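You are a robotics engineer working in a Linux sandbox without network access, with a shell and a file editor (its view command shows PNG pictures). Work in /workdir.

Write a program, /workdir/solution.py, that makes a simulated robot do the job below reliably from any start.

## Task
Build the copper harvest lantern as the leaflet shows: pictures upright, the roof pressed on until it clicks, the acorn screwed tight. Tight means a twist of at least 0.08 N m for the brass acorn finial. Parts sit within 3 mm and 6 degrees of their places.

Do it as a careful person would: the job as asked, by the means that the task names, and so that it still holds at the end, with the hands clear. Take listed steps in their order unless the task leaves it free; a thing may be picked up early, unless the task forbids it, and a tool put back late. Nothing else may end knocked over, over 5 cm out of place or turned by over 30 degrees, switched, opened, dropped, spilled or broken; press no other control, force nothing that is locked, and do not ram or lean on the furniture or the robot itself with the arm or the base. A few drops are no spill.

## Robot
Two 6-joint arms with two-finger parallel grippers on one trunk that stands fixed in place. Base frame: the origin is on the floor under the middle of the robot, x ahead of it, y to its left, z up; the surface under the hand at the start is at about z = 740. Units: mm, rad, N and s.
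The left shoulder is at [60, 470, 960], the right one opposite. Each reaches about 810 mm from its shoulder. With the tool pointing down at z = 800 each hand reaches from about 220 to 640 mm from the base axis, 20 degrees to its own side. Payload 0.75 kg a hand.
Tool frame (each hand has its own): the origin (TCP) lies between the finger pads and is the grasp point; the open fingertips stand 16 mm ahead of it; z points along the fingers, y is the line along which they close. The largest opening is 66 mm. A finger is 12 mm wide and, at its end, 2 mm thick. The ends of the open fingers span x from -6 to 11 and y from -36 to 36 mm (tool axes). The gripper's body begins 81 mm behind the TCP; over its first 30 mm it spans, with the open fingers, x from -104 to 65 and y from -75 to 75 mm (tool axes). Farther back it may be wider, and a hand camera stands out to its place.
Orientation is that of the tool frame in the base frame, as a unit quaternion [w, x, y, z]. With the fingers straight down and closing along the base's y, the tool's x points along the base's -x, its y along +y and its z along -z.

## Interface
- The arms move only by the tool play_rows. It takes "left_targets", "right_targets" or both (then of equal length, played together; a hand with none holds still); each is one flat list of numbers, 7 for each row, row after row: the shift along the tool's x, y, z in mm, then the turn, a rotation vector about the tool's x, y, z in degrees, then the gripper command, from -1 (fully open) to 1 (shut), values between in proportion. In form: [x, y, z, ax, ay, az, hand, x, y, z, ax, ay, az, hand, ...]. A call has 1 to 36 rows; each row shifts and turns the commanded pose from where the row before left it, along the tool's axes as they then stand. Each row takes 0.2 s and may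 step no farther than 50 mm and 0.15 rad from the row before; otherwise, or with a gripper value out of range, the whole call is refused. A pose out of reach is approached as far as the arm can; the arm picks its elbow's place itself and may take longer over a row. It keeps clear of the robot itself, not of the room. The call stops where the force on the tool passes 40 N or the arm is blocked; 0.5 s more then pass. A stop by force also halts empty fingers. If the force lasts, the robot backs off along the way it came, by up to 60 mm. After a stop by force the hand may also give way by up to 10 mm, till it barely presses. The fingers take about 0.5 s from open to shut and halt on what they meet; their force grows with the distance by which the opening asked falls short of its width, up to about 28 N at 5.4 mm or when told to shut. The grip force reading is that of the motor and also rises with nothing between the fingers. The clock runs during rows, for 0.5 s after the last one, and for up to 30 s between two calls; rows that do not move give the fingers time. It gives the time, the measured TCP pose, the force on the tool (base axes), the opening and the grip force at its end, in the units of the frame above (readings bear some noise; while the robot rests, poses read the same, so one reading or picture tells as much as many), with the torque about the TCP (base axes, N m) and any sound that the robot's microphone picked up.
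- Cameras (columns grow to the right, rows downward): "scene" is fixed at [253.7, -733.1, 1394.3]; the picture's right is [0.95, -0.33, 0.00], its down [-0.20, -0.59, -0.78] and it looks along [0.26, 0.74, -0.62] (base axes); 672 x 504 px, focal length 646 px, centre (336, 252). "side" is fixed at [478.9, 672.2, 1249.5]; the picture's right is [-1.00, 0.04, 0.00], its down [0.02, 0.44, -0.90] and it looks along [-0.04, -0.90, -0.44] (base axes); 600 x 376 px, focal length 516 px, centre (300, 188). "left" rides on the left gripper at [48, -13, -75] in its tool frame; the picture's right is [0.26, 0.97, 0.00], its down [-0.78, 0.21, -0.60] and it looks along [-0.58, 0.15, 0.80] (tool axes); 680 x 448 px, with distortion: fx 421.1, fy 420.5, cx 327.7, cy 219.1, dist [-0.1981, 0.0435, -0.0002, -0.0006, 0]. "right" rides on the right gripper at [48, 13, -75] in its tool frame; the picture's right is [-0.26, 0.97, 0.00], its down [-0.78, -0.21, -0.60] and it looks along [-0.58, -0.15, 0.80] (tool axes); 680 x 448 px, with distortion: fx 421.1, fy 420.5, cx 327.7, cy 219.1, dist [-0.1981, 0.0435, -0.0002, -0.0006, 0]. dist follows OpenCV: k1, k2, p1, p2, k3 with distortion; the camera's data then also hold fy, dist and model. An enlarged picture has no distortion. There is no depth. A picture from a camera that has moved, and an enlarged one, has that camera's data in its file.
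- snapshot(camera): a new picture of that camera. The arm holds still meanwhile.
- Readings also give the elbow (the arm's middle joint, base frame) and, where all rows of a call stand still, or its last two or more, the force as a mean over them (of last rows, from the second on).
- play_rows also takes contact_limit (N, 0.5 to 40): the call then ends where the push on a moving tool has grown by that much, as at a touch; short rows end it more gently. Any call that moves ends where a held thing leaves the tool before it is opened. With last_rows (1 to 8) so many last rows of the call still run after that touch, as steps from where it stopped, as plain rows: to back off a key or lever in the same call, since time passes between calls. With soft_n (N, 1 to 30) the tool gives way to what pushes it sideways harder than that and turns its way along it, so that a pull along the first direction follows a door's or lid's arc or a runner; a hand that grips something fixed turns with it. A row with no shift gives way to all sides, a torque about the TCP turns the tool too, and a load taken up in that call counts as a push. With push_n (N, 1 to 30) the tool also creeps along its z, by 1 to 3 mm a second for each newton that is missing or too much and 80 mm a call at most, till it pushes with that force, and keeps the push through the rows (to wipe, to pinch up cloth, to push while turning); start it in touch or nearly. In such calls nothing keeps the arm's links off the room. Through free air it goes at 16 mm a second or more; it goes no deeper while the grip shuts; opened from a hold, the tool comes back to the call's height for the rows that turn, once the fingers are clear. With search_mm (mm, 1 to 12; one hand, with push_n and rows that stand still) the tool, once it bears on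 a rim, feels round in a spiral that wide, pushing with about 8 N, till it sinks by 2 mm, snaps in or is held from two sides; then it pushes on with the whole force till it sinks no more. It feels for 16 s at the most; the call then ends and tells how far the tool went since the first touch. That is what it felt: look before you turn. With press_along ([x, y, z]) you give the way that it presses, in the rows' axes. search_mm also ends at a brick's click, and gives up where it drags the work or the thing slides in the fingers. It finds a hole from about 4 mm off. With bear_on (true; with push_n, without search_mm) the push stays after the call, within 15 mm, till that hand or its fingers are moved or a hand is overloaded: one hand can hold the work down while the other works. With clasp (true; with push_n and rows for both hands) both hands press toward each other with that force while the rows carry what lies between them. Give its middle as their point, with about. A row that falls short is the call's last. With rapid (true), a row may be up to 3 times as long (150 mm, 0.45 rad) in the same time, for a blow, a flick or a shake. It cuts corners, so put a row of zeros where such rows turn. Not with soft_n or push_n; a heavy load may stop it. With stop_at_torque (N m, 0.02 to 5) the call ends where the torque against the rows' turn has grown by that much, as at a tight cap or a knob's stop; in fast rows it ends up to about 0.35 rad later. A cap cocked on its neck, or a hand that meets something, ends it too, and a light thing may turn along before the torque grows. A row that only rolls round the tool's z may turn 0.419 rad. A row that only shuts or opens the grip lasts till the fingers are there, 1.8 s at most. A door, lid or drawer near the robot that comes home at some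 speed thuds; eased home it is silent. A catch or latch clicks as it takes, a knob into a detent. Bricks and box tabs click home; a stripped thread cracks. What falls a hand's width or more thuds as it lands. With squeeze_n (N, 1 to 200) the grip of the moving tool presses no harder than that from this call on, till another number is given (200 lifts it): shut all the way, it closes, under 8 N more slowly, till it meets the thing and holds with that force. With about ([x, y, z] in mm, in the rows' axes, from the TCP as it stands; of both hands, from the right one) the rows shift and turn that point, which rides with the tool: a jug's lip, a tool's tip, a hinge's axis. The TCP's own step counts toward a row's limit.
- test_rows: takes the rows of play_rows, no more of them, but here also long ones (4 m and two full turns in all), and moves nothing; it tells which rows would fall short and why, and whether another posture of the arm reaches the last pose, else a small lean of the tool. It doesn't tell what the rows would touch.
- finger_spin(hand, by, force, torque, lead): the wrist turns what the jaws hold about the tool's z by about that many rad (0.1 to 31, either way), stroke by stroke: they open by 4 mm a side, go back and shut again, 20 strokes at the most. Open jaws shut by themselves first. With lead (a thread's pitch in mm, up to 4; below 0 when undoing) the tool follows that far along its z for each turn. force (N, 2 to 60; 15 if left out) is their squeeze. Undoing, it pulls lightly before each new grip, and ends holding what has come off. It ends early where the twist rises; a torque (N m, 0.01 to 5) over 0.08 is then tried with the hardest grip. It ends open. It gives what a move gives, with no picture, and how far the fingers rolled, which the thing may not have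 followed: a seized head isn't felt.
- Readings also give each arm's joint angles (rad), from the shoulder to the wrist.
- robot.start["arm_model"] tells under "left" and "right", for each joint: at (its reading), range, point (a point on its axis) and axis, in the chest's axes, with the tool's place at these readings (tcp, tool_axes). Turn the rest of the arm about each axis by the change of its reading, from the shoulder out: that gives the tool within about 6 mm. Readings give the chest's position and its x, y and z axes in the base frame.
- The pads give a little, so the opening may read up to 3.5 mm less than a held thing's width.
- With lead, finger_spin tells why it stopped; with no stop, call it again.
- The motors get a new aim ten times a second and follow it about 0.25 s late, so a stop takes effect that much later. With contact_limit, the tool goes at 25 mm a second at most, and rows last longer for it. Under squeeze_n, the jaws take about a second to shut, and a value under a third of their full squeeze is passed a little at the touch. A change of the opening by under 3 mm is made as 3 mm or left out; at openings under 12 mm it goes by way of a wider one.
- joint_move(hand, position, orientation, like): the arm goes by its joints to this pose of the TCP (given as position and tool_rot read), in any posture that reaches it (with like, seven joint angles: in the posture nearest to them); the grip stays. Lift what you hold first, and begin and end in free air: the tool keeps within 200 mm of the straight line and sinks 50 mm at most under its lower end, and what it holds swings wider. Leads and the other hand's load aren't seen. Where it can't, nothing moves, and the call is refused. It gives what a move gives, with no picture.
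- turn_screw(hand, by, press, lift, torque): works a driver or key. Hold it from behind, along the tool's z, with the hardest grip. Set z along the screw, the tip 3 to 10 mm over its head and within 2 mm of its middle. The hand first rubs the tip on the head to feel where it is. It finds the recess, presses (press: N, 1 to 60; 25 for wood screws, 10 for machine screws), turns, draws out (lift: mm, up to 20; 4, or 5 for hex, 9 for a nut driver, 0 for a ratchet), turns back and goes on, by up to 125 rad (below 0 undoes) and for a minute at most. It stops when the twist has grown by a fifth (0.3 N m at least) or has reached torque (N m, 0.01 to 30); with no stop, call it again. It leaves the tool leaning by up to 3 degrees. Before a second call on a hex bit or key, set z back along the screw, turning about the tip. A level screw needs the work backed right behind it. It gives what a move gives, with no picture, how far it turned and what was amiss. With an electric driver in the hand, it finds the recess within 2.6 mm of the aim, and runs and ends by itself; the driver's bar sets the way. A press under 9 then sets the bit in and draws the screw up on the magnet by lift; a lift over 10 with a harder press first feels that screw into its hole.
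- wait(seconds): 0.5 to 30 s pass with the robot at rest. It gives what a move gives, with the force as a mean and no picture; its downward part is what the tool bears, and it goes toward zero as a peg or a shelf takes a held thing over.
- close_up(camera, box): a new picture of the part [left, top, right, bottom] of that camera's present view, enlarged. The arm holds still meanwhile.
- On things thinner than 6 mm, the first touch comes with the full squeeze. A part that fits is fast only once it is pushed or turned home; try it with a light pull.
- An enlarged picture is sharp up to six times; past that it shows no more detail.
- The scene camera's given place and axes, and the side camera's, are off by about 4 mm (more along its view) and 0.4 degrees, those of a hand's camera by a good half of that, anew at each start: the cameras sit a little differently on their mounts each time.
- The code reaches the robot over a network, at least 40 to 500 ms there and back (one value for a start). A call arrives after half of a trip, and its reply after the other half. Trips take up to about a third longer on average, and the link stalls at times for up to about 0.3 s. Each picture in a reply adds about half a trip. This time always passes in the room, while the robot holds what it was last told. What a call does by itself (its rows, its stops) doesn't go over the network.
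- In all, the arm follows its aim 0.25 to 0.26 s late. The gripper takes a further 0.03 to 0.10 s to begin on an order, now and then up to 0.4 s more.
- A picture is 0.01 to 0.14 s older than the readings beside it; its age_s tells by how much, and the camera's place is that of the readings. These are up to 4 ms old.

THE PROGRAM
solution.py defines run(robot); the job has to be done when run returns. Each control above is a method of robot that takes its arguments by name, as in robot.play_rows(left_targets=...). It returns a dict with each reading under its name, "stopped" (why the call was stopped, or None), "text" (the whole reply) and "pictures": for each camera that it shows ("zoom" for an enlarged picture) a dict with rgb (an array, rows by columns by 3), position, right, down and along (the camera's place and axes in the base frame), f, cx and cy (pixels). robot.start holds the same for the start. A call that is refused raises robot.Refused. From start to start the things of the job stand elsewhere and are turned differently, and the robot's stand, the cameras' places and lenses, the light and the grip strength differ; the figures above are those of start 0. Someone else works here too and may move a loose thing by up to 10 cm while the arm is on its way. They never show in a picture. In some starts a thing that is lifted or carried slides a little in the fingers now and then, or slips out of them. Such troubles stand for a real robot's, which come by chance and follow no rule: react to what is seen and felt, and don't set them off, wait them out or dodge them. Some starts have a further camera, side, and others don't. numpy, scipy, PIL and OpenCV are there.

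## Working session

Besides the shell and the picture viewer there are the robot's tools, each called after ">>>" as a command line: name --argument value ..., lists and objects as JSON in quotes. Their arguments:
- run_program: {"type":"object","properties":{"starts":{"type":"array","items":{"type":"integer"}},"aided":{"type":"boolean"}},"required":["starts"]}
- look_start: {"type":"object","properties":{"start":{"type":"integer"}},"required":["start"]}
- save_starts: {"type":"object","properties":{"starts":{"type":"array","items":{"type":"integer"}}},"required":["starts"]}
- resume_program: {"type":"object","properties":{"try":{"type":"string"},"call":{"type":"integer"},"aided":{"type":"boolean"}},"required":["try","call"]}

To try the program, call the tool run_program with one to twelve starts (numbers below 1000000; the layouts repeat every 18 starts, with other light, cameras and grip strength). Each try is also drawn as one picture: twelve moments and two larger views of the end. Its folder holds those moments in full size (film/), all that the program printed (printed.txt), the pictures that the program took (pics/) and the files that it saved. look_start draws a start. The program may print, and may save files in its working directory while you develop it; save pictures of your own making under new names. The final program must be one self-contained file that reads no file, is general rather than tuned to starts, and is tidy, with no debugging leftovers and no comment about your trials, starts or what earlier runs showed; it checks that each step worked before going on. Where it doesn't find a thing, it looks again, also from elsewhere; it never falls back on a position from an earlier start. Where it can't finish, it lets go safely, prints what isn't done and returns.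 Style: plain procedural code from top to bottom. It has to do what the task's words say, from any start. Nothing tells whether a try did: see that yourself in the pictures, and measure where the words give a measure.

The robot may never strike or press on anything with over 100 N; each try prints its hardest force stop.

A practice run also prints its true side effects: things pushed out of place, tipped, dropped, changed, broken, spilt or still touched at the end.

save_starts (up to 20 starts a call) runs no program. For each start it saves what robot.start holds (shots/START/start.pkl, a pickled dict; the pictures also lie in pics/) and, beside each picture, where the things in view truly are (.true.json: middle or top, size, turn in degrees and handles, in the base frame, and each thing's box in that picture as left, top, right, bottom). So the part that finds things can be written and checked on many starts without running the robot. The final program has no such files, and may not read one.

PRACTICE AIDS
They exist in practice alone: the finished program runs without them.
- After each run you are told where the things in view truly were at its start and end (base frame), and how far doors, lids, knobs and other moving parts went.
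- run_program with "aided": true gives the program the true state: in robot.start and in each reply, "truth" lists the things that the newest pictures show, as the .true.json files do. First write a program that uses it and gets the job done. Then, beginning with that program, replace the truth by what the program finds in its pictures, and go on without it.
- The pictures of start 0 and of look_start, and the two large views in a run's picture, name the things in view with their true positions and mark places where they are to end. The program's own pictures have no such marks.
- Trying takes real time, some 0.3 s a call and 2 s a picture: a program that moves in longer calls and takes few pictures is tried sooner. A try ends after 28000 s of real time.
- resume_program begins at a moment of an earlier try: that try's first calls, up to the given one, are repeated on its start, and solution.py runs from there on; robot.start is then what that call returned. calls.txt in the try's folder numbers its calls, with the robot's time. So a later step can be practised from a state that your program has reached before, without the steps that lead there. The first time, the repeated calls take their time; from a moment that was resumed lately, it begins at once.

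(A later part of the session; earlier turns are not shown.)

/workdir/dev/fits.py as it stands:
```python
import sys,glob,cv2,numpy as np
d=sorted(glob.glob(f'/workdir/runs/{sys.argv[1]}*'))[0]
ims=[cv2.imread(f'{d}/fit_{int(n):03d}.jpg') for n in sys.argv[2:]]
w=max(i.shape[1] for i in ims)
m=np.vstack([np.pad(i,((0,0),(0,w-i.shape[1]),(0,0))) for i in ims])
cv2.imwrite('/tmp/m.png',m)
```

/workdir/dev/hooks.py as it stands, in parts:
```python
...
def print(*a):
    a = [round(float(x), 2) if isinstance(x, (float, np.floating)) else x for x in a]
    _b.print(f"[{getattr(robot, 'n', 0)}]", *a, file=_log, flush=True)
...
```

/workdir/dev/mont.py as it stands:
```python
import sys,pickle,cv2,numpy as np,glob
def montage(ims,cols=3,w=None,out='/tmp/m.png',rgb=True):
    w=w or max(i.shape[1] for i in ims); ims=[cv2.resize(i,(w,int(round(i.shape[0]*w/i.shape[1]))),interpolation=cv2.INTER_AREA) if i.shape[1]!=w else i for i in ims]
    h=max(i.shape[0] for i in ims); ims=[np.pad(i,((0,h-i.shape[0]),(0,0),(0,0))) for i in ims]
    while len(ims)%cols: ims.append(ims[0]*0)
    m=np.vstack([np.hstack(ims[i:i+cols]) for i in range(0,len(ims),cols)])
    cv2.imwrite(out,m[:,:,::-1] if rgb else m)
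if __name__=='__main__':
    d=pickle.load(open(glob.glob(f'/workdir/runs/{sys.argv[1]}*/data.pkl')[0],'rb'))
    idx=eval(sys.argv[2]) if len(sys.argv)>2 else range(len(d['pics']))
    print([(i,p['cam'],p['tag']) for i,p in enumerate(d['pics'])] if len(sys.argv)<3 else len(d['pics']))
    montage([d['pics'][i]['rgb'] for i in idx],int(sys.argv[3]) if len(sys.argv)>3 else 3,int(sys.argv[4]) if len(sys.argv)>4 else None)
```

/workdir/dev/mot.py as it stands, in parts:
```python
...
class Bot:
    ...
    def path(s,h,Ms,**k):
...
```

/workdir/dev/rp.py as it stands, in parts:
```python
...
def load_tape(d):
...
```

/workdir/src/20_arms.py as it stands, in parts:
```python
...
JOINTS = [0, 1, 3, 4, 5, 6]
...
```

>>> run_program --starts '[19,20,22,24,25,26,27,28,29,33,34,35]'

```text
start 19: the program ran to its end; ended at 1559 s after 970 calls; force stops 0; side effects: none; picture: runs/029_start19/film.png
truly, at the start (base frame, mm): copper lantern frame middle [458.0, 52.0, 804.0], turned -42.0 degrees; slim flameless candle middle [276.0, 93.0, 787.0], turned -42.0 degrees; red berry ring middle [551.0, 213.0, 746.0], turned 6.0 degrees; wide pumpkin pane middle [588.0, -102.0, 803.0], turned -81.0 degrees; wide pumpkin pane middle [513.0, -113.0, 803.0], turned -81.0 degrees; narrow leaf pane middle [550.0, -107.0, 803.0], turned -81.0 degrees; narrow leaf pane middle [475.0, -119.0, 803.0], turned -81.0 degrees; copper lantern roof middle [536.0, 405.0, 772.0], turned -162.0 degrees; brass acorn finial middle [579.0, 22.0, 752.0], turned 39.0 degrees; pane holder middle [534.0, -110.0, 752.0], turned -81.0 degrees
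truly, at the end (base frame, mm): copper lantern frame middle [292.0, -26.0, 804.0], turned -56.0 degrees; slim flameless candle middle [293.0, -26.0, 803.0], turned -28.0 degrees; red berry ring middle [293.0, -26.0, 768.0], turned -155.0 degrees; wide pumpkin pane middle [262.0, -46.0, 811.0], turned 124.0 degrees; wide pumpkin pane middle [322.0, -6.0, 811.0], turned -56.0 degrees; narrow leaf pane middle [319.0, -65.0, 811.0], turned 34.0 degrees; narrow leaf pane middle [266.0, 14.0, 811.0], turned 34.0 degrees; copper lantern roof middle [292.0, -26.0, 894.0], turned 124.0 degrees; brass acorn finial middle [292.0, -26.0, 936.0], turned -7.0 degrees

start 20: the program ran to its end; ended at 1528 s after 915 calls; force stops 0; side effects: none; picture: runs/029_start20/film.png
truly, at the start (base frame, mm): copper lantern frame middle [476.0, 32.0, 804.0], turned 67.0 degrees; slim flameless candle middle [333.0, 217.0, 787.0], turned -83.0 degrees; red berry ring middle [333.0, -15.0, 746.0], turned -74.0 degrees; wide pumpkin pane middle [471.0, -141.0, 803.0], turned -97.0 degrees; wide pumpkin pane middle [396.0, -133.0, 803.0], turned -97.0 degrees; narrow leaf pane middle [433.0, -137.0, 803.0], turned -97.0 degrees; narrow leaf pane middle [358.0, -128.0, 803.0], turned -97.0 degrees; copper lantern roof middle [485.0, 267.0, 772.0], turned 151.0 degrees; brass acorn finial middle [574.0, -119.0, 752.0], turned 55.0 degrees; pane holder middle [417.0, -135.0, 752.0], turned -97.0 degrees
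truly, at the end (base frame, mm): copper lantern frame middle [284.0, -42.0, 804.0], turned 58.0 degrees; slim flameless candle middle [285.0, -42.0, 803.0], turned 154.0 degrees; red berry ring middle [285.0, -43.0, 768.0], turned 96.0 degrees; wide pumpkin pane middle [254.0, -23.0, 811.0], turned 58.0 degrees; wide pumpkin pane middle [315.0, -61.0, 811.0], turned -122.0 degrees; narrow leaf pane middle [259.0, -83.0, 811.0], turned -32.0 degrees; narrow leaf pane middle [311.0, -1.0, 811.0], turned -32.0 degrees; copper lantern roof middle [284.0, -42.0, 894.0], turned 57.0 degrees; brass acorn finial middle [284.0, -42.0, 936.0], turned 36.0 degrees

start 22: the program ran to its end; ended at 1984 s after 1197 calls; force stops 0; side effects: none; picture: runs/029_start22/film.png
truly, at the start (base frame, mm): copper lantern frame middle [586.0, -120.0, 804.0], turned 34.0 degrees; slim flameless candle middle [446.0, -115.0, 787.0], turned -41.0 degrees; red berry ring middle [356.0, 189.0, 746.0], turned -36.0 degrees; wide pumpkin pane middle [579.0, -284.0, 803.0], turned -74.0 degrees; wide pumpkin pane middle [506.0, -304.0, 803.0], turned -74.0 degrees; narrow leaf pane middle [542.0, -294.0, 803.0], turned -74.0 degrees; narrow leaf pane middle [469.0, -315.0, 803.0], turned -74.0 degrees; copper lantern roof middle [541.0, 175.0, 772.0], turned 152.0 degrees; brass acorn finial middle [418.0, 7.0, 752.0], turned -177.0 degrees; pane holder middle [526.0, -299.0, 752.0], turned -74.0 degrees
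truly, at the end (base frame, mm): copper lantern frame middle [297.0, -40.0, 804.0], turned 4.0 degrees; slim flameless candle middle [298.0, -40.0, 803.0], turned 126.0 degrees; red berry ring middle [298.0, -39.0, 768.0], turned 28.0 degrees; wide pumpkin pane middle [294.0, -4.0, 811.0], turned 4.0 degrees; wide pumpkin pane middle [300.0, -76.0, 811.0], turned 4.0 degrees; narrow leaf pane middle [249.0, -43.0, 811.0], turned -86.0 degrees; narrow leaf pane middle [345.0, -37.0, 811.0], turned -86.0 degrees; copper lantern roof middle [297.0, -40.0, 894.0], turned 4.0 degrees; brass acorn finial middle [297.0, -40.0, 936.0], turned -105.0 degrees

start 24: the program ran to its end; ended at 1525 s after 799 calls; force stops 0; side effects: none; picture: runs/029_start24/film.png
truly, at the start (base frame, mm): copper lantern frame middle [501.0, 47.0, 804.0], turned -84.0 degrees; slim flameless candle middle [566.0, -207.0, 787.0], turned 51.0 degrees; red berry ring middle [495.0, 190.0, 746.0], turned -21.0 degrees; wide pumpkin pane middle [457.0, -183.0, 803.0], turned -77.0 degrees; wide pumpkin pane middle [383.0, -200.0, 803.0], turned -77.0 degrees; narrow leaf pane middle [420.0, -192.0, 803.0], turned -77.0 degrees; narrow leaf pane middle [346.0, -209.0, 803.0], turned -77.0 degrees; copper lantern roof middle [360.0, 67.0, 772.0], turned 82.0 degrees; brass acorn finial middle [430.0, -75.0, 752.0], turned -124.0 degrees; pane holder middle [403.0, -196.0, 752.0], turned -77.0 degrees
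truly, at the end (base frame, mm): copper lantern frame middle [288.0, -26.0, 804.0], turned -88.0 degrees; slim flameless candle middle [288.0, -25.0, 803.0], turned 103.0 degrees; red berry ring middle [287.0, -26.0, 768.0], turned -123.0 degrees; wide pumpkin pane middle [252.0, -27.0, 811.0], turned 92.0 degrees; wide pumpkin pane middle [324.0, -24.0, 811.0], turned 92.0 degrees; narrow leaf pane middle [290.0, -74.0, 811.0], turned 2.0 degrees; narrow leaf pane middle [286.0, 22.0, 811.0], turned 2.0 degrees; copper lantern roof middle [288.0, -26.0, 894.0], turned -88.0 degrees; brass acorn finial middle [288.0, -26.0, 936.0], turned 11.0 degrees

start 25: the program ran to its end; ended at 1299 s after 762 calls; force stops 0; side effects: none; picture: runs/029_start25/film.png
truly, at the start (base frame, mm): copper lantern frame middle [331.0, 145.0, 804.0], turned 14.0 degrees; slim flameless candle middle [593.0, 433.0, 787.0], turned 77.0 degrees; red berry ring middle [382.0, 301.0, 746.0], turned -141.0 degrees; wide pumpkin pane middle [531.0, -104.0, 803.0], turned -124.0 degrees; wide pumpkin pane middle [468.0, -61.0, 803.0], turned -124.0 degrees; narrow leaf pane middle [499.0, -82.0, 803.0], turned -124.0 degrees; narrow leaf pane middle [437.0, -39.0, 803.0], turned -124.0 degrees; copper lantern roof middle [554.0, 260.0, 772.0], turned -117.0 degrees; brass acorn finial middle [597.0, 118.0, 752.0], turned -15.0 degrees; large orange stacking pumpkin middle [530.0, -1000.0, 762.0], turned -90.0 degrees
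truly, at the end (base frame, mm): copper lantern frame middle [287.0, -26.0, 804.0], turned 12.0 degrees; slim flameless candle middle [287.0, -26.0, 803.0], turned -87.0 degrees; red berry ring middle [288.0, -27.0, 768.0], turned 94.0 degrees; wide pumpkin pane middle [279.0, 9.0, 811.0], turned -168.0 degrees; wide pumpkin pane middle [294.0, -61.0, 811.0], turned -169.0 degrees; narrow leaf pane middle [334.0, -17.0, 811.0], turned -79.0 degrees; narrow leaf pane middle [240.0, -35.0, 811.0], turned -79.0 degrees; copper lantern roof middle [287.0, -26.0, 894.0], turned -168.0 degrees; brass acorn finial middle [196.0, 103.0, 758.0], turned 20.0 degrees

start 26: the program ran to its end; ended at 1300 s after 895 calls; force stops 0; side effects: none; picture: runs/029_start26/film.png
truly, at the start (base frame, mm): copper lantern frame middle [641.0, 336.0, 804.0], turned 30.0 degrees; slim flameless candle middle [640.0, -31.0, 787.0], turned 99.0 degrees; red berry ring middle [454.0, 206.0, 746.0], turned -143.0 degrees; wide pumpkin pane middle [533.0, -150.0, 803.0], turned -92.0 degrees; wide pumpkin pane middle [457.0, -148.0, 803.0], turned -92.0 degrees; narrow leaf pane middle [495.0, -149.0, 803.0], turned -92.0 degrees; narrow leaf pane middle [419.0, -147.0, 803.0], turned -92.0 degrees; copper lantern roof middle [382.0, 51.0, 772.0], turned -4.0 degrees; brass acorn finial middle [371.0, 248.0, 752.0], turned 92.0 degrees
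truly, at the end (base frame, mm): copper lantern frame middle [288.0, -24.0, 804.0], turned 25.0 degrees; slim flameless candle middle [288.0, -24.0, 803.0], turned 29.0 degrees; red berry ring middle [288.0, -24.0, 768.0], turned -28.0 degrees; wide pumpkin pane middle [304.0, -57.0, 811.0], turned 25.0 degrees; wide pumpkin pane middle [273.0, 8.0, 811.0], turned 25.0 degrees; narrow leaf pane middle [245.0, -45.0, 811.0], turned -65.0 degrees; narrow leaf pane middle [332.0, -4.0, 811.0], turned 115.0 degrees; copper lantern roof middle [288.0, -24.0, 894.0], turned -155.0 degrees; brass acorn finial middle [288.0, -24.0, 936.0], turned 131.0 degrees

start 27: the program ran to its end; ended at 1554 s after 962 calls; force stops 0; side effects: none; picture: runs/029_start27/film.png
truly, at the start (base frame, mm): copper lantern frame middle [356.0, 41.0, 804.0], turned 162.0 degrees; slim flameless candle middle [510.0, 150.0, 787.0], turned 163.0 degrees; red berry ring middle [305.0, 226.0, 746.0], turned -93.0 degrees; wide pumpkin pane middle [632.0, -29.0, 803.0], turned -105.0 degrees; wide pumpkin pane middle [559.0, -9.0, 803.0], turned -105.0 degrees; narrow leaf pane middle [596.0, -19.0, 803.0], turned -105.0 degrees; narrow leaf pane middle [522.0, 1.0, 803.0], turned -105.0 degrees; copper lantern roof middle [502.0, 301.0, 772.0], turned 78.0 degrees; brass acorn finial middle [540.0, -179.0, 752.0], turned -154.0 degrees; pane holder middle [579.0, -15.0, 752.0], turned -105.0 degrees
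truly, at the end (base frame, mm): copper lantern frame middle [292.0, -101.0, 804.0], turned 159.0 degrees; slim flameless candle middle [292.0, -100.0, 803.0], turned -17.0 degrees; red berry ring middle [292.0, -100.0, 768.0], turned -163.0 degrees; wide pumpkin pane middle [279.0, -134.0, 811.0], turned 159.0 degrees; wide pumpkin pane middle [305.0, -68.0, 811.0], turned 160.0 degrees; narrow leaf pane middle [247.0, -84.0, 811.0], turned -111.0 degrees; narrow leaf pane middle [337.0, -118.0, 811.0], turned -111.0 degrees; copper lantern roof middle [292.0, -101.0, 894.0], turned 159.0 degrees; brass acorn finial middle [292.0, -101.0, 936.0], turned -76.0 degrees

start 28: the program did not end by itself; ended at 1288 s after 778 calls; force stops 0; side effects: none; picture: runs/029_start28/film.png
truly, at the start (base frame, mm): copper lantern frame middle [550.0, -1.0, 804.0], turned -77.0 degrees; slim flameless candle middle [424.0, 32.0, 787.0], turned 144.0 degrees; red berry ring middle [435.0, 136.0, 746.0], turned -27.0 degrees; wide pumpkin pane middle [481.0, -189.0, 803.0], turned -75.0 degrees; wide pumpkin pane middle [407.0, -209.0, 803.0], turned -75.0 degrees; narrow leaf pane middle [444.0, -199.0, 803.0], turned -75.0 degrees; narrow leaf pane middle [371.0, -219.0, 803.0], turned -75.0 degrees; copper lantern roof middle [504.0, 331.0, 772.0], turned -144.0 degrees; brass acorn finial middle [358.0, -66.0, 752.0], turned -127.0 degrees; pane holder middle [428.0, -203.0, 752.0], turned -75.0 degrees
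truly, at the end (base frame, mm): copper lantern frame middle [290.0, -32.0, 804.0], turned -79.0 degrees; slim flameless candle middle [291.0, -32.0, 803.0], turned 71.0 degrees; red berry ring middle [291.0, -33.0, 768.0], turned -159.0 degrees; wide pumpkin pane middle [255.0, -39.0, 811.0], turned 101.0 degrees; wide pumpkin pane middle [326.0, -24.0, 811.0], turned -79.0 degrees; narrow leaf pane middle [300.0, -79.0, 811.0], turned 11.0 degrees; narrow leaf pane middle [281.0, 15.0, 811.0], turned 11.0 degrees; copper lantern roof middle [290.0, -32.0, 894.0], turned 101.0 degrees; brass acorn finial middle [542.0, -513.0, 752.0], turned -164.0 degrees

start 29: the program ran to its end; ended at 1374 s after 834 calls; force stops 0; side effects: none; picture: runs/029_start29/film.png
truly, at the start (base frame, mm): copper lantern frame middle [417.0, 94.0, 804.0], turned -7.0 degrees; slim flameless candle middle [439.0, 196.0, 787.0], turned -61.0 degrees; red berry ring middle [552.0, 71.0, 746.0], turned 139.0 degrees; wide pumpkin pane middle [563.0, -113.0, 803.0], turned -93.0 degrees; wide pumpkin pane middle [487.0, -109.0, 803.0], turned -93.0 degrees; narrow leaf pane middle [525.0, -111.0, 803.0], turned -93.0 degrees; narrow leaf pane middle [449.0, -106.0, 803.0], turned -93.0 degrees; copper lantern roof middle [615.0, 299.0, 772.0], turned -79.0 degrees; brass acorn finial middle [306.0, 149.0, 752.0], turned 177.0 degrees; pane holder middle [508.0, -110.0, 752.0], turned -93.0 degrees
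truly, at the end (base frame, mm): copper lantern frame middle [296.0, -19.0, 804.0], turned -24.0 degrees; slim flameless candle middle [295.0, -19.0, 803.0], turned 97.0 degrees; red berry ring middle [296.0, -20.0, 768.0], turned -72.0 degrees; wide pumpkin pane middle [281.0, -52.0, 811.0], turned 156.0 degrees; wide pumpkin pane middle [310.0, 14.0, 811.0], turned 156.0 degrees; narrow leaf pane middle [252.0, 0.0, 811.0], turned 66.0 degrees; narrow leaf pane middle [339.0, -39.0, 811.0], turned 66.0 degrees; copper lantern roof middle [296.0, -19.0, 894.0], turned 156.0 degrees; brass acorn finial middle [296.0, -19.0, 936.0], turned -48.0 degrees

start 33: the program ran to its end; ended at 1469 s after 873 calls; force stops 0; side effects: none; picture: runs/029_start33/film.png
truly, at the start (base frame, mm): copper lantern frame middle [583.0, 141.0, 804.0], turned -63.0 degrees; slim flameless candle middle [460.0, 178.0, 787.0], turned -43.0 degrees; red berry ring middle [315.0, 242.0, 746.0], turned -48.0 degrees; wide pumpkin pane middle [546.0, -70.0, 803.0], turned -58.0 degrees; wide pumpkin pane middle [482.0, -110.0, 803.0], turned -58.0 degrees; narrow leaf pane middle [514.0, -90.0, 803.0], turned -58.0 degrees; narrow leaf pane middle [450.0, -130.0, 803.0], turned -58.0 degrees; copper lantern roof middle [404.0, 444.0, 772.0], turned 108.0 degrees; brass acorn finial middle [319.0, 63.0, 752.0], turned -121.0 degrees; large orange stacking pumpkin middle [530.0, -1000.0, 762.0], turned -90.0 degrees; pane holder middle [500.0, -99.0, 752.0], turned -58.0 degrees
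truly, at the end (base frame, mm): copper lantern frame middle [284.0, -22.0, 804.0], turned -71.0 degrees; slim flameless candle middle [284.0, -23.0, 803.0], turned -117.0 degrees; red berry ring middle [284.0, -23.0, 768.0], turned -99.0 degrees; wide pumpkin pane middle [250.0, -34.0, 811.0], turned 109.0 degrees; wide pumpkin pane middle [319.0, -10.0, 811.0], turned -71.0 degrees; narrow leaf pane middle [300.0, -67.0, 811.0], turned 19.0 degrees; narrow leaf pane middle [269.0, 23.0, 811.0], turned -161.0 degrees; copper lantern roof middle [284.0, -22.0, 894.0], turned 109.0 degrees; brass acorn finial middle [284.0, -22.0, 936.0], turned 73.0 degrees

start 34: the program ran to its end; ended at 1783 s after 966 calls; force stops 0; side effects: none; picture: runs/029_start34/film.png
truly, at the start (base frame, mm): copper lantern frame middle [518.0, 60.0, 804.0], turned -113.0 degrees; slim flameless candle middle [279.0, -70.0, 787.0], turned 122.0 degrees; red berry ring middle [284.0, 6.0, 746.0], turned -7.0 degrees; wide pumpkin pane middle [600.0, -169.0, 803.0], turned -99.0 degrees; wide pumpkin pane middle [525.0, -157.0, 803.0], turned -99.0 degrees; narrow leaf pane middle [562.0, -163.0, 803.0], turned -99.0 degrees; narrow leaf pane middle [487.0, -151.0, 803.0], turned -99.0 degrees; copper lantern roof middle [349.0, 205.0, 772.0], turned -161.0 degrees; brass acorn finial middle [299.0, -139.0, 752.0], turned -115.0 degrees; pane holder middle [546.0, -160.0, 752.0], turned -99.0 degrees
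truly, at the end (base frame, mm): copper lantern frame middle [291.0, -22.0, 804.0], turned -122.0 degrees; slim flameless candle middle [291.0, -22.0, 803.0], turned -178.0 degrees; red berry ring middle [291.0, -23.0, 768.0], turned 34.0 degrees; wide pumpkin pane middle [261.0, -2.0, 811.0], turned -122.0 degrees; wide pumpkin pane middle [321.0, -40.0, 811.0], turned -122.0 degrees; narrow leaf pane middle [265.0, -62.0, 811.0], turned -32.0 degrees; narrow leaf pane middle [317.0, 19.0, 811.0], turned 148.0 degrees; copper lantern roof middle [291.0, -22.0, 894.0], turned 58.0 degrees; brass acorn finial middle [291.0, -22.0, 936.0], turned -176.0 degrees

start 35: the program ran to its end; ended at 1424 s after 887 calls; force stops 0; side effects: none; picture: runs/029_start35/film.png
truly, at the start (base frame, mm): copper lantern frame middle [409.0, 48.0, 804.0], turned -67.0 degrees; slim flameless candle middle [581.0, -10.0, 787.0], turned 112.0 degrees; red berry ring middle [357.0, 366.0, 746.0], turned -91.0 degrees; wide pumpkin pane middle [636.0, -117.0, 803.0], turned -67.0 degrees; wide pumpkin pane middle [565.0, -146.0, 803.0], turned -67.0 degrees; narrow leaf pane middle [600.0, -131.0, 803.0], turned -67.0 degrees; narrow leaf pane middle [530.0, -160.0, 803.0], turned -67.0 degrees; copper lantern roof middle [593.0, 282.0, 772.0], turned -39.0 degrees; brass acorn finial middle [596.0, 115.0, 752.0], turned -169.0 degrees
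truly, at the end (base frame, mm): copper lantern frame middle [305.0, -18.0, 804.0], turned -77.0 degrees; slim flameless candle middle [305.0, -18.0, 803.0], turned -122.0 degrees; red berry ring middle [305.0, -18.0, 768.0], turned -125.0 degrees; wide pumpkin pane middle [270.0, -26.0, 811.0], turned 103.0 degrees; wide pumpkin pane middle [340.0, -10.0, 811.0], turned -77.0 degrees; narrow leaf pane middle [315.0, -64.0, 811.0], turned 13.0 degrees; narrow leaf pane middle [294.0, 29.0, 811.0], turned -167.0 degrees; copper lantern roof middle [305.0, -18.0, 894.0], turned -77.0 degrees; brass acorn finial middle [305.0, -18.0, 936.0], turned -170.0 degrees
```

```bash
cd /workdir; cat > dev/sum.sh <<'E'
#!/bin/bash
# dev/sum.sh RUN [starts]
r=$1; shift
for d in $(ls -d /workdir/runs/${r}_start* | sort -V); do s=${d##*start}; if [ -n "$1" ] && [[ ! " $* " =~ " $s " ]]; then continue; fi
echo "== $s: $(grep -c '\] aside' $d/log.txt) aside; $(grep -E 'cpu|built|Not done' $d/log.txt | cut -d']' -f2 | cut -c1-60 | tr '\n' ' ')"
grep -E "Trouble|Giving|CRASH|Error|find again|opening" $d/log.txt | grep -v "find again frame" | sed 's/; the commanded.*//; s/a move was stopped: //' | cut -c1-140 | uniq -f1 | head -14; done
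E
chmod +x dev/sum.sh; dev/sum.sh 029; tail -5 runs/029_start28/log.txt; cat runs/029_start28/printed.txt | tail -5; tail -3 runs/029_start28/calls.txt
```

```text
== 19: 2 aside;  The lantern is built.  cpu 132 
[65] Trouble: the frame is not where it was.
== 20: 5 aside;  The lantern is built.  cpu 137 
[518]    opening 25.3 34.18
[518] Trouble: the acorn is not between the fingers.
[554]    find again acorn 0.93 [ 578.21 -136.14  754.3 ] table
[568]    opening 25.1 32.19
[568] Trouble: the acorn is not between the fingers.
[605]    find again acorn 0.92 [ 569.64 -138.26  754.3 ] table
== 22: 5 aside;  The lantern is built.  cpu 196 
[115] Trouble: stopped in row 4 (right hand): the held thing left the tool
[153]    find again candle 0.88 [ 318.44 -320.53  740.02] table
[621] Trouble: the roof is not where it was.
[656]    find again roof 0.98 [587.52 205.45 740.08] table
[810] Trouble: stopped in row 6 (left hand): the held thing left the tool
[849]    find again acorn 0.93 [ 467.96 -106.14  754.59] table
[886] Trouble: the acorn is not where it was.
[921]    find again acorn 0.83 [ 359.5  -318.82  754.29] table
== 24: 3 aside;  The lantern is built.  cpu 118 
== 25: 2 aside;  Not done: screw the acorn on tight.  cpu 131 
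[700]    opening 0.0 25.8
[700] Trouble: the acorn is not between the fingers.
[739]    find again acorn 0.85 [192.74 100.23 740.05] table
[739] Trouble: no hand can move the acorn.
[762] Giving up: no hand can move the acorn.
== 26: 3 aside;  The lantern is built.  cpu 120 
[188] Trouble: the ring is not where it was.
[223]    find again ring 0.91 [450.24 126.19 739.96] table
== 27: 4 aside;  The lantern is built.  cpu 141 
== 28: 3 aside; 
[205]    find again ring 0.93 [373.92  99.65 739.96] table
[679] Trouble: stopped in row 6 (right hand): the held thing left the tool
[717]    find again acorn 0.0 [ 592.64 -381.44  740.53] table
== 29: 2 aside;  The lantern is built.  cpu 129 
[534] Trouble: stopped in row 6 (left hand): the held thing left the tool
[572]    find again acorn 0.82 [307.16 150.71 740.12] table
== 33: 1 aside;  The lantern is built.  cpu 118 
== 34: 4 aside;  The lantern is built.  cpu 146 
[238]    find again roof 0.92 [319.38 143.26 740.13] table
== 35: 2 aside;  The lantern is built.  cpu 125 
[686]    table: frame 106 0.89 | holde 320 0.94
[717]    seated acorn [ 7.63  3.02 -1.93 -0.09  0.12  0.01] 0.17 0.06 5.91 | 0.14 1.43 | 0.17 1.25
[717]    find again acorn 0.0 [ 592.64 -381.44  740.53] table
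[747]    seated acorn [3.4  2.66 0.81 0.01 0.05 0.06] 0.15 0.06 6.92 | 0.15 1.22
[747]    find again acorn 0.0 [ 592.64 -381.44  740.53] table
776 1282.8 s play_rows
777 1282.9 s snapshot
778 1288.3 s play_rows
```

```bash
cd /workdir && sed -n '/STEP 10/,$p' runs/029_start25/log.txt | cut -c1-170 | head -50; echo; sed -n '/STEP 10/,$p' runs/029_start28/log.txt | cut -c1-170 | head -22; grep -E "aside|DIST" runs/029_start2[08]/log.txt | cut -c1-120
```

```text
[545] STEP 10 screw the acorn on tight
[547]    table: frame 105 0.95 | holde 315 0.91 | acorn 75 0.91
[547] aside acorn left 30 30 [508.5  174.72 754.3 ] 7.35
[552]    look acorn [ 0.03 -0.16  0.03  0.63 -0.02  0.08] 0.88 0.68 4 0.68 1.01
[564]    look acorn [ 0.08  0.21 -0.25  0.2  -0.01  0.02] 0.87 0.73 4 0.72 0.98
[569]    took 25.2 [ 0.88 -0.14  0.84  0.07 -0.09 -0.16]
[574]    load [-0.47  0.36  0.36 -0.22 -1.36  0.01] 0.73 right 0.64 left 0.74 0.75 0.98
[581]    set down [-0.71  0.52 -1.28  0.15  0.22  0.34]
[591]    look acorn [-0.11 -4.59 -0.4  -1.64 -0.02 -0.2 ] 0.87 0.76 4 0.38 3.99 | 0.77 1.00
[591] aside acorn left 40 57 [500. 160. 740.] 9.94
[594]    look acorn [-0.06 -0.42 -0.54 -0.75  0.   -0.09] 0.84 0.64 2 0.64 1.08
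[599]    look acorn [-0.1   0.03 -0.29  0.26 -0.    0.03] 0.87 0.72 2 0.72 1.03
[608]    took 25.8 [-3.07 -1.74  0.88 -0.   -0.09  0.21]
[612]    load [-1.88 -1.11  0.38  0.12 -1.01 -0.04] 0.8 left 0.80 0.69 1.34 | 0.80 1.05
[615]    set down [ 1.23 -0.72  1.89  0.19 -0.45 -0.19]
[623]    look acorn [ 2.38 -0.77  0.27 -0.   -0.01 -4.42] 0.81 0.8 2 0.45 2.90 | 0.76 1.16 | 0.83 0.97
[623] acorn left 0 4.56
[630]    look acorn [-0.29  1.39  0.32  0.    0.   11.35] 0.85 0.75 4 0.80 0.82
[640]    look acorn [-0.06 -0.13  0.26  0.   -0.   -7.82] 0.86 0.86 4 0.78 1.10
[643]    took 25.8 [-0.26 -0.63 -0.89  0.07  0.09  0.01]
[651]    base [ 0.49 -0.17 -0.21  0.21  0.07 -0.01] 0.84 0.84 0.99
[651]    load [-2.09 -0.73  1.2  -0.13  1.07  0.  ] 0.66 scene 0.57 right 0.50 left 0.70 side 0.62 0.63 1.44 | 0.76 1.01
[662]    base [-0.34  3.4   0.12  0.09  0.04 -1.73] 0.84 0.64 1.69 | 0.84 1.00
[662]    load [ 1.93  0.7   0.24 -0.11  0.34  0.01] 0.7 scene 0.71 right 0.59 left 0.68 side 0.57 0.49 1.93 | 0.68 1.06
[662]    over [-1.97 -0.77 -0.08 -0.33  0.71  1.76]
[673]    base [-0.76  3.06 -0.01  0.03 -0.01 -0.06] 0.84 0.63 1.72 | 0.84 1.00
[673]    load [-2.32 -0.75 -0.36 -0.11  2.36  0.02] 0.69 scene 0.59 right 0.58 left 0.73 side 0.61 0.63 1.18 | 0.67 1.18 | 0.73 0.96
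[673]    over [-4.86 -1.98  3.51  0.11  2.47  0.09]
[684]    base [ 0.    0.29  0.16  0.   -0.06 -0.22] 0.84 0.84 1.00
[684]    load [1.09 1.14 0.67 0.74 0.32 0.04] 0.69 scene 0.70 right 0.52 left 0.64 side 0.62 0.60 1.54 | 0.74 0.94
[684]    over [-0.02  0.23 -5.01  1.    0.3   0.32]
[685]    lower 4.0 [ 0.34  0.47  5.52  0.09  0.2  -0.01] [-4.2  7.9 -6.1] ['heard: snap']
[700]    opening 0.0 25.8
[700] Trouble: the acorn is not between the fingers.
[709]    table: holde 315 0.89
[739]    find again frame 0.65 [284.67 -28.66 741.2 ] table
[739]    seated acorn [ 3.13  1.21  0.31 -0.04 -0.06  0.1 ] 0.15 0.11 1.92 | 0.16 0.65
[739]    find again acorn 0.85 [192.74 100.23 740.05] table
[739] Trouble: no hand can move the acorn.
[744]    table: frame 107 0.83 | holde 315 0.89 | acorn 21 0.77
[744] Trouble: no hand can move the acorn.
[749]    table: frame 108 0.83 | holde 315 0.89 | acorn 21 0.81
[749] Trouble: no hand can move the acorn.
[754]    table: frame 108 0.82 | holde 315 0.89 | acorn 21 0.77
[754] Trouble: no hand can move the acorn.
[759]    table: frame 108 0.82 | holde 315 0.89 | acorn 21 0.77
[759] Trouble: no hand can move the acorn.
[762] Giving up: no hand can move the acorn.
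[762] Not done: screw the acorn on tight.
[762] cpu 131

[629] STEP 10 screw the acorn on tight
[631]    table: frame 98 0.87 | holde 161 0.93 | acorn 35 0.85
[631] aside acorn right 40 57 [ 590. -380.  740.] 7.25
[635]    look acorn [ 0.01  0.2  -0.78  1.18 -0.01  0.14] 0.88 0.75 2 0.72 1.12 | 0.76 0.99
[639]    look acorn [-0.12  0.1   0.4   0.19 -0.01  0.02] 0.87 0.77 2 0.79 0.97
[648]    took 25.8 [-1.45 -0.06  0.72  0.02  0.07 -0.17]
[652]    load [-1.39  0.81  0.21 -0.23 -2.04  0.02] 0.77 right 0.77 0.71 1.35 | 0.78 0.98
[655]    set down [ 0.86  1.62  1.2   0.13 -0.35  0.23]
[663]    look acorn [ 3.56 -1.05  0.03  0.   -0.    0.78] 0.87 0.71 2 0.60 1.88 | 0.82 1.00
[663] acorn right 0 2.91
[668]    look acorn [-1.38  0.53  0.32 -0.   -0.   -2.45] 0.77 0.7 3 0.62 1.38 | 0.73 1.00
[673]    look acorn [-0.01 -0.25  0.19  0.01 -0.01  0.87] 0.78 0.72 3 0.71 1.07
[676]    took 25.8 [ 0.91 -0.5  -0.06  0.17  0.12 -0.11]
[679] Trouble: a move was stopped: stopped in row 6 (right hand): the held thing left the tool; the commanded pose is now the measured one.
[686]    table: frame 106 0.89 | holde 320 0.94
[717]    seated acorn [ 7.63  3.02 -1.93 -0.09  0.12  0.01] 0.17 0.06 5.91 | 0.14 1.43 | 0.17 1.25
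[717]    find again acorn 0.0 [ 592.64 -381.44  740.53] table
[747]    seated acorn [3.4  2.66 0.81 0.01 0.05 0.06] 0.15 0.06 6.92 | 0.15 1.22
[747]    find again acorn 0.0 [ 592.64 -381.44  740.53] table
runs/029_start20/log.txt:[34] aside ring right 0 0 [ 380. -320.  740.] 12.17
runs/029_start20/log.txt:[500] aside acorn right 40 40 [ 568.5  -304.72  754.3 ] 12.08
runs/029_start20/log.txt:[554] aside acorn right 30 30 [ 538.5  -334.72  754.3 ] 9.26
runs/029_start20/log.txt:[605] aside acorn right 30 30 [ 508.5  -334.72  754.3 ] 7.78
runs/029_start20/log.txt:[636] aside acorn right 50 47 [ 500. -320.  740.] 9.2
runs/029_start28/log.txt:[35] aside candle left 10 10 [350. 190. 740.] 7.47
runs/029_start28/log.txt:[74] aside acorn right 10 10 [ 632.02 -392.02  754.3 ] 13.11
runs/029_start28/log.txt:[631] aside acorn right 40 57 [ 590. -380.  740.] 7.25
```

View /workdir/runs/029_start25/film.png

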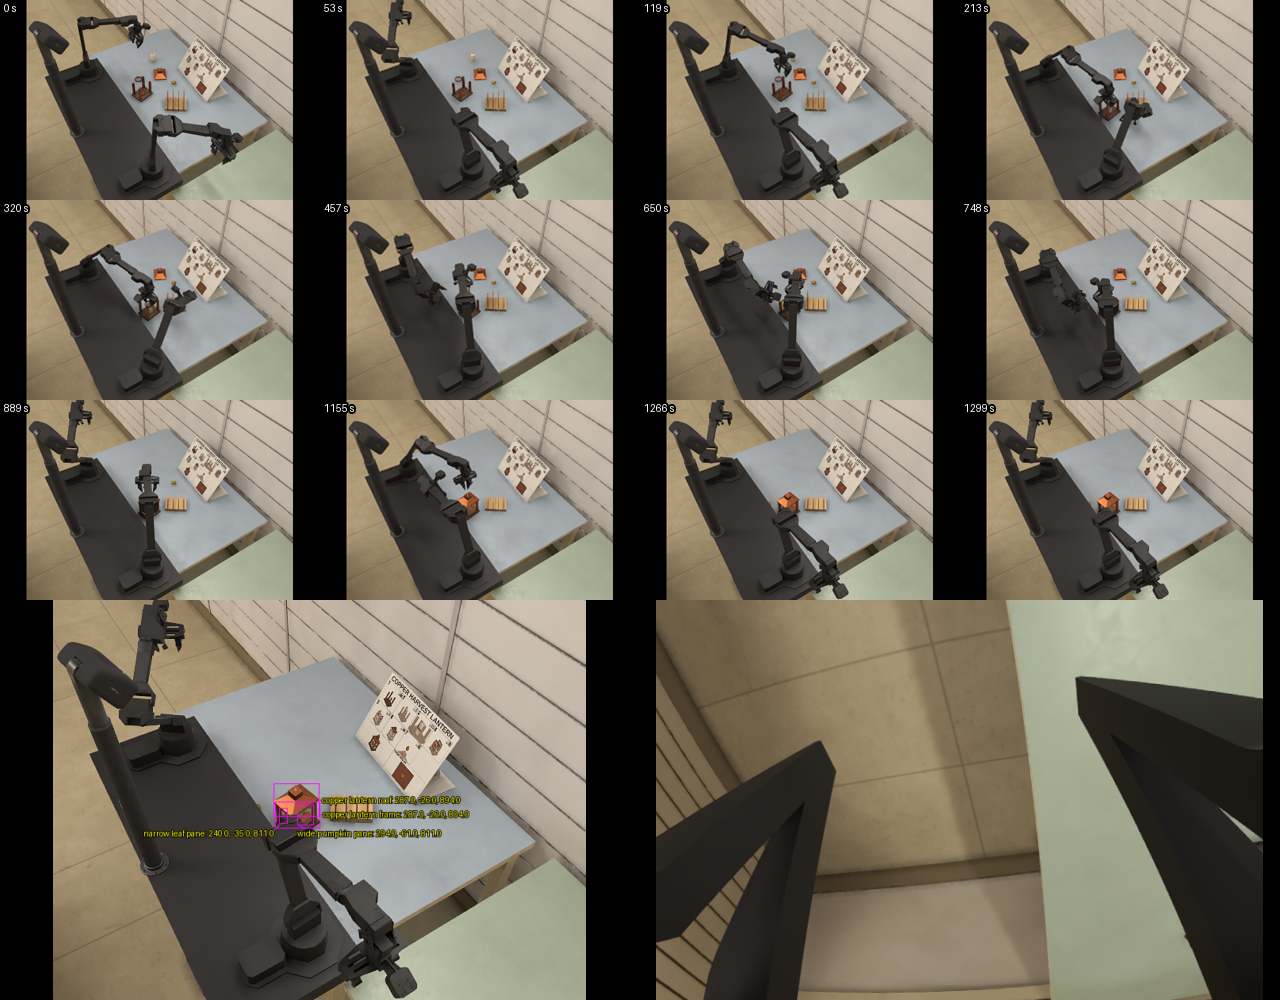

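```bash
cd /workdir && python3 dev/fits.py 029_start25 651 662 673 684; cat > /tmp/a.py <<'E'
import sys; sys.path.insert(0,'/workdir/dev')
from rp import *
t=load_tape('029_start25')
for n in range(643,701):
    r=t[n][2]
    if 'left_position' in r and t[n][0] not in('close_up','snapshot'): print(n,t[n][0][:4],t[n][1].get('left_targets',0)//7,r['left_position'],r['left_contact_force'],r['left_gripper_width'],np.array(r['left_joint angles'])[JOINTS],[l for l in r['text'].splitlines() if 'heard' in l])
E
python3 /tmp/a.py | cut -c1-200
```

```text
643 wait 0 [503.8, 161.4, 761.0] [4.4, -3.2, 0.1] 25.8 [0.6  0.89 1.17 0.03 1.06 0.81] []
644 play 6 [504.4, 161.1, 779.1] [1.9, -0.8, -2.2] 25.8 [0.6  0.86 1.16 0.03 1.1  0.81] []
645 play 6 [503.5, 160.8, 822.3] [8.8, -5.9, -1.7] 25.8 [0.6  0.79 1.15 0.03 1.18 0.74] []
646 play 14 [282.5, -34.6, 971.8] [-4.6, 8.7, -3.9] 25.8 [1.15 0.75 0.72 0.03 1.65 1.08] []
647 play 12 [284.3, -35.2, 975.5] [-3.4, 7.7, -2.1] 25.8 [1.14 0.75 0.7  0.03 1.66 2.64] []
652 play 5 [285.7, -34.9, 952.6] [-5.8, 13.3, -4.7] 25.6 [1.14 0.78 0.72 0.02 1.64 2.64] []
653 play 3 [284.1, -33.5, 946.6] [-7.3, 15.6, -10.7] 25.6 [1.14 0.77 0.76 0.03 1.61 2.64] []
654 play 3 [286.5, -34.8, 955.5] [-6.2, 12.1, -3.9] 25.6 [1.14 0.77 0.73 0.02 1.63 2.64] []
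655 play 3 [285.4, -34.7, 951.9] [1.7, -2.4, 0.0] 25.6 [1.14 0.77 0.74 0.03 1.62 2.64] []
656 play 3 [284.0, -33.5, 946.3] [3.6, -10.3, -1.8] 25.9 [1.14 0.77 0.76 0.03 1.61 2.64] []
657 play 3 [284.2, -33.8, 954.6] [-2.1, 6.0, -1.9] 25.6 [1.14 0.76 0.75 0.03 1.62 2.64] []
658 play 3 [284.7, -34.9, 951.3] [4.6, -11.5, 2.1] 25.6 [1.14 0.77 0.75 0.03 1.61 2.64] []
663 play 4 [284.8, -32.9, 950.7] [1.5, -3.7, -1.1] 25.6 [1.14 0.77 0.75 0.02 1.63 2.61] []
664 play 3 [284.5, -33.8, 952.1] [2.9, -8.2, 2.4] 25.6 [1.14 0.77 0.74 0.03 1.63 2.61] []
665 play 3 [283.9, -32.1, 946.4] [6.6, -15.4, 2.2] 25.6 [1.14 0.77 0.76 0.02 1.62 2.61] []
666 play 3 [283.6, -32.4, 951.9] [-1.5, 2.8, -2.4] 25.6 [1.14 0.77 0.74 0.02 1.63 2.61] []
667 play 3 [284.5, -33.9, 952.6] [0.0, 0.1, -1.7] 25.6 [1.14 0.77 0.74 0.02 1.63 2.61] []
668 play 3 [284.5, -33.8, 957.7] [-1.0, 0.9, -0.1] 25.6 [1.14 0.77 0.72 0.03 1.64 2.61] []
669 play 4 [283.9, -32.8, 955.3] [-8.1, 16.0, -3.5] 25.6 [1.14 0.77 0.73 0.03 1.64 2.61] []
674 play 5 [283.2, -29.2, 949.1] [-2.5, 5.9, -1.9] 25.6 [1.15 0.79 0.71 0.01 1.68 2.61] []
675 play 3 [282.8, -28.7, 945.9] [-1.4, 3.5, -7.0] 25.6 [1.15 0.79 0.72 0.01 1.67 2.61] []
676 play 3 [282.6, -28.7, 948.7] [7.2, -16.1, 1.9] 25.6 [1.15 0.79 0.71 0.   1.68 2.61] []
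677 play 3 [283.7, -27.3, 956.1] [-2.1, 6.0, -2.6] 25.6 [1.15 0.78 0.71 0.   1.69 2.61] []
678 play 3 [282.0, -29.8, 953.0] [0.3, -2.4, 0.3] 25.6 [1.15 0.79 0.7  0.01 1.68 2.62] []
679 play 3 [282.8, -29.3, 954.4] [-5.6, 13.7, -4.2] 25.6 [1.15 0.79 0.7  0.01 1.69 2.61] []
680 play 3 [282.9, -29.6, 946.0] [8.2, -18.4, 2.2] 25.6 [1.15 0.8  0.71 0.01 1.67 2.61] []
685 play 6 [282.4, -29.2, 946.0] [-4.2, 7.9, -6.1] 25.6 [ 1.15  0.78  0.73 -0.01  1.66  2.61] []
686 play 36 [282.3, -28.5, 948.5] [-1.9, 5.2, -2.1] 25.6 [ 1.15  0.78  0.73 -0.01  1.67 -0.98] []
687 play 18 [283.0, -28.8, 948.1] [-1.5, 0.8, -0.6] 25.6 [ 1.15  0.78  0.73 -0.01  1.66 -2.68] []
688 play 3 [282.8, -28.3, 948.2] [1.9, -3.5, -0.7] 25.6 [ 1.15  0.78  0.73 -0.01  1.67 -2.68] []
689 play 2 [282.2, -27.2, 948.5] [-3.7, 8.0, -3.9] 39.8 [ 1.15  0.78  0.73 -0.01  1.67 -2.68] ['heard: thud']
690 wait 0 [282.3, -27.3, 948.8] [-3.3, 7.3, -3.2] 39.8 [ 1.15  0.78  0.73 -0.01  1.67 -2.68] []
691 play 36 [281.8, -27.4, 949.3] [-2.6, 7.7, -3.3] 39.8 [ 1.15  0.78  0.73 -0.01  1.67  2.5 ] []
692 play 2 [282.0, -27.2, 949.6] [-0.5, 0.1, -0.3] 39.8 [ 1.15  0.78  0.73 -0.01  1.67  2.64] []
693 play 5 [283.1, -26.9, 951.0] [-2.6, 4.1, -3.3] 39.8 [1.14 0.71 0.85 0.03 1.56 2.62] []
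694 play 3 [284.2, -28.0, 952.4] [-0.4, 2.0, -2.1] 39.8 [1.13 0.71 0.84 0.04 1.56 2.63] []
695 play 3 [283.7, -27.3, 952.2] [-3.9, 9.3, -3.4] 39.8 [1.14 0.71 0.85 0.03 1.56 2.63] []
696 play 3 [283.5, -29.2, 952.6] [-3.4, 4.5, -1.0] 39.8 [1.14 0.71 0.84 0.03 1.55 2.63] []
697 play 3 [283.8, -28.7, 951.7] [3.1, -10.0, 2.5] 39.8 [1.14 0.71 0.85 0.03 1.55 2.63] []
698 play 3 [283.8, -26.8, 949.6] [-3.4, 6.6, -2.2] 39.8 [1.14 0.71 0.85 0.03 1.55 2.63] []
699 play 2 [283.5, -26.6, 950.5] [-3.2, 9.3, -3.8] 0.0 [1.14 0.71 0.85 0.03 1.56 2.63] []
700 wait 0 [283.6, -26.7, 950.8] [-4.8, 7.9, -3.1] 0.0 [1.14 0.71 0.85 0.03 1.56 2.63] []
```

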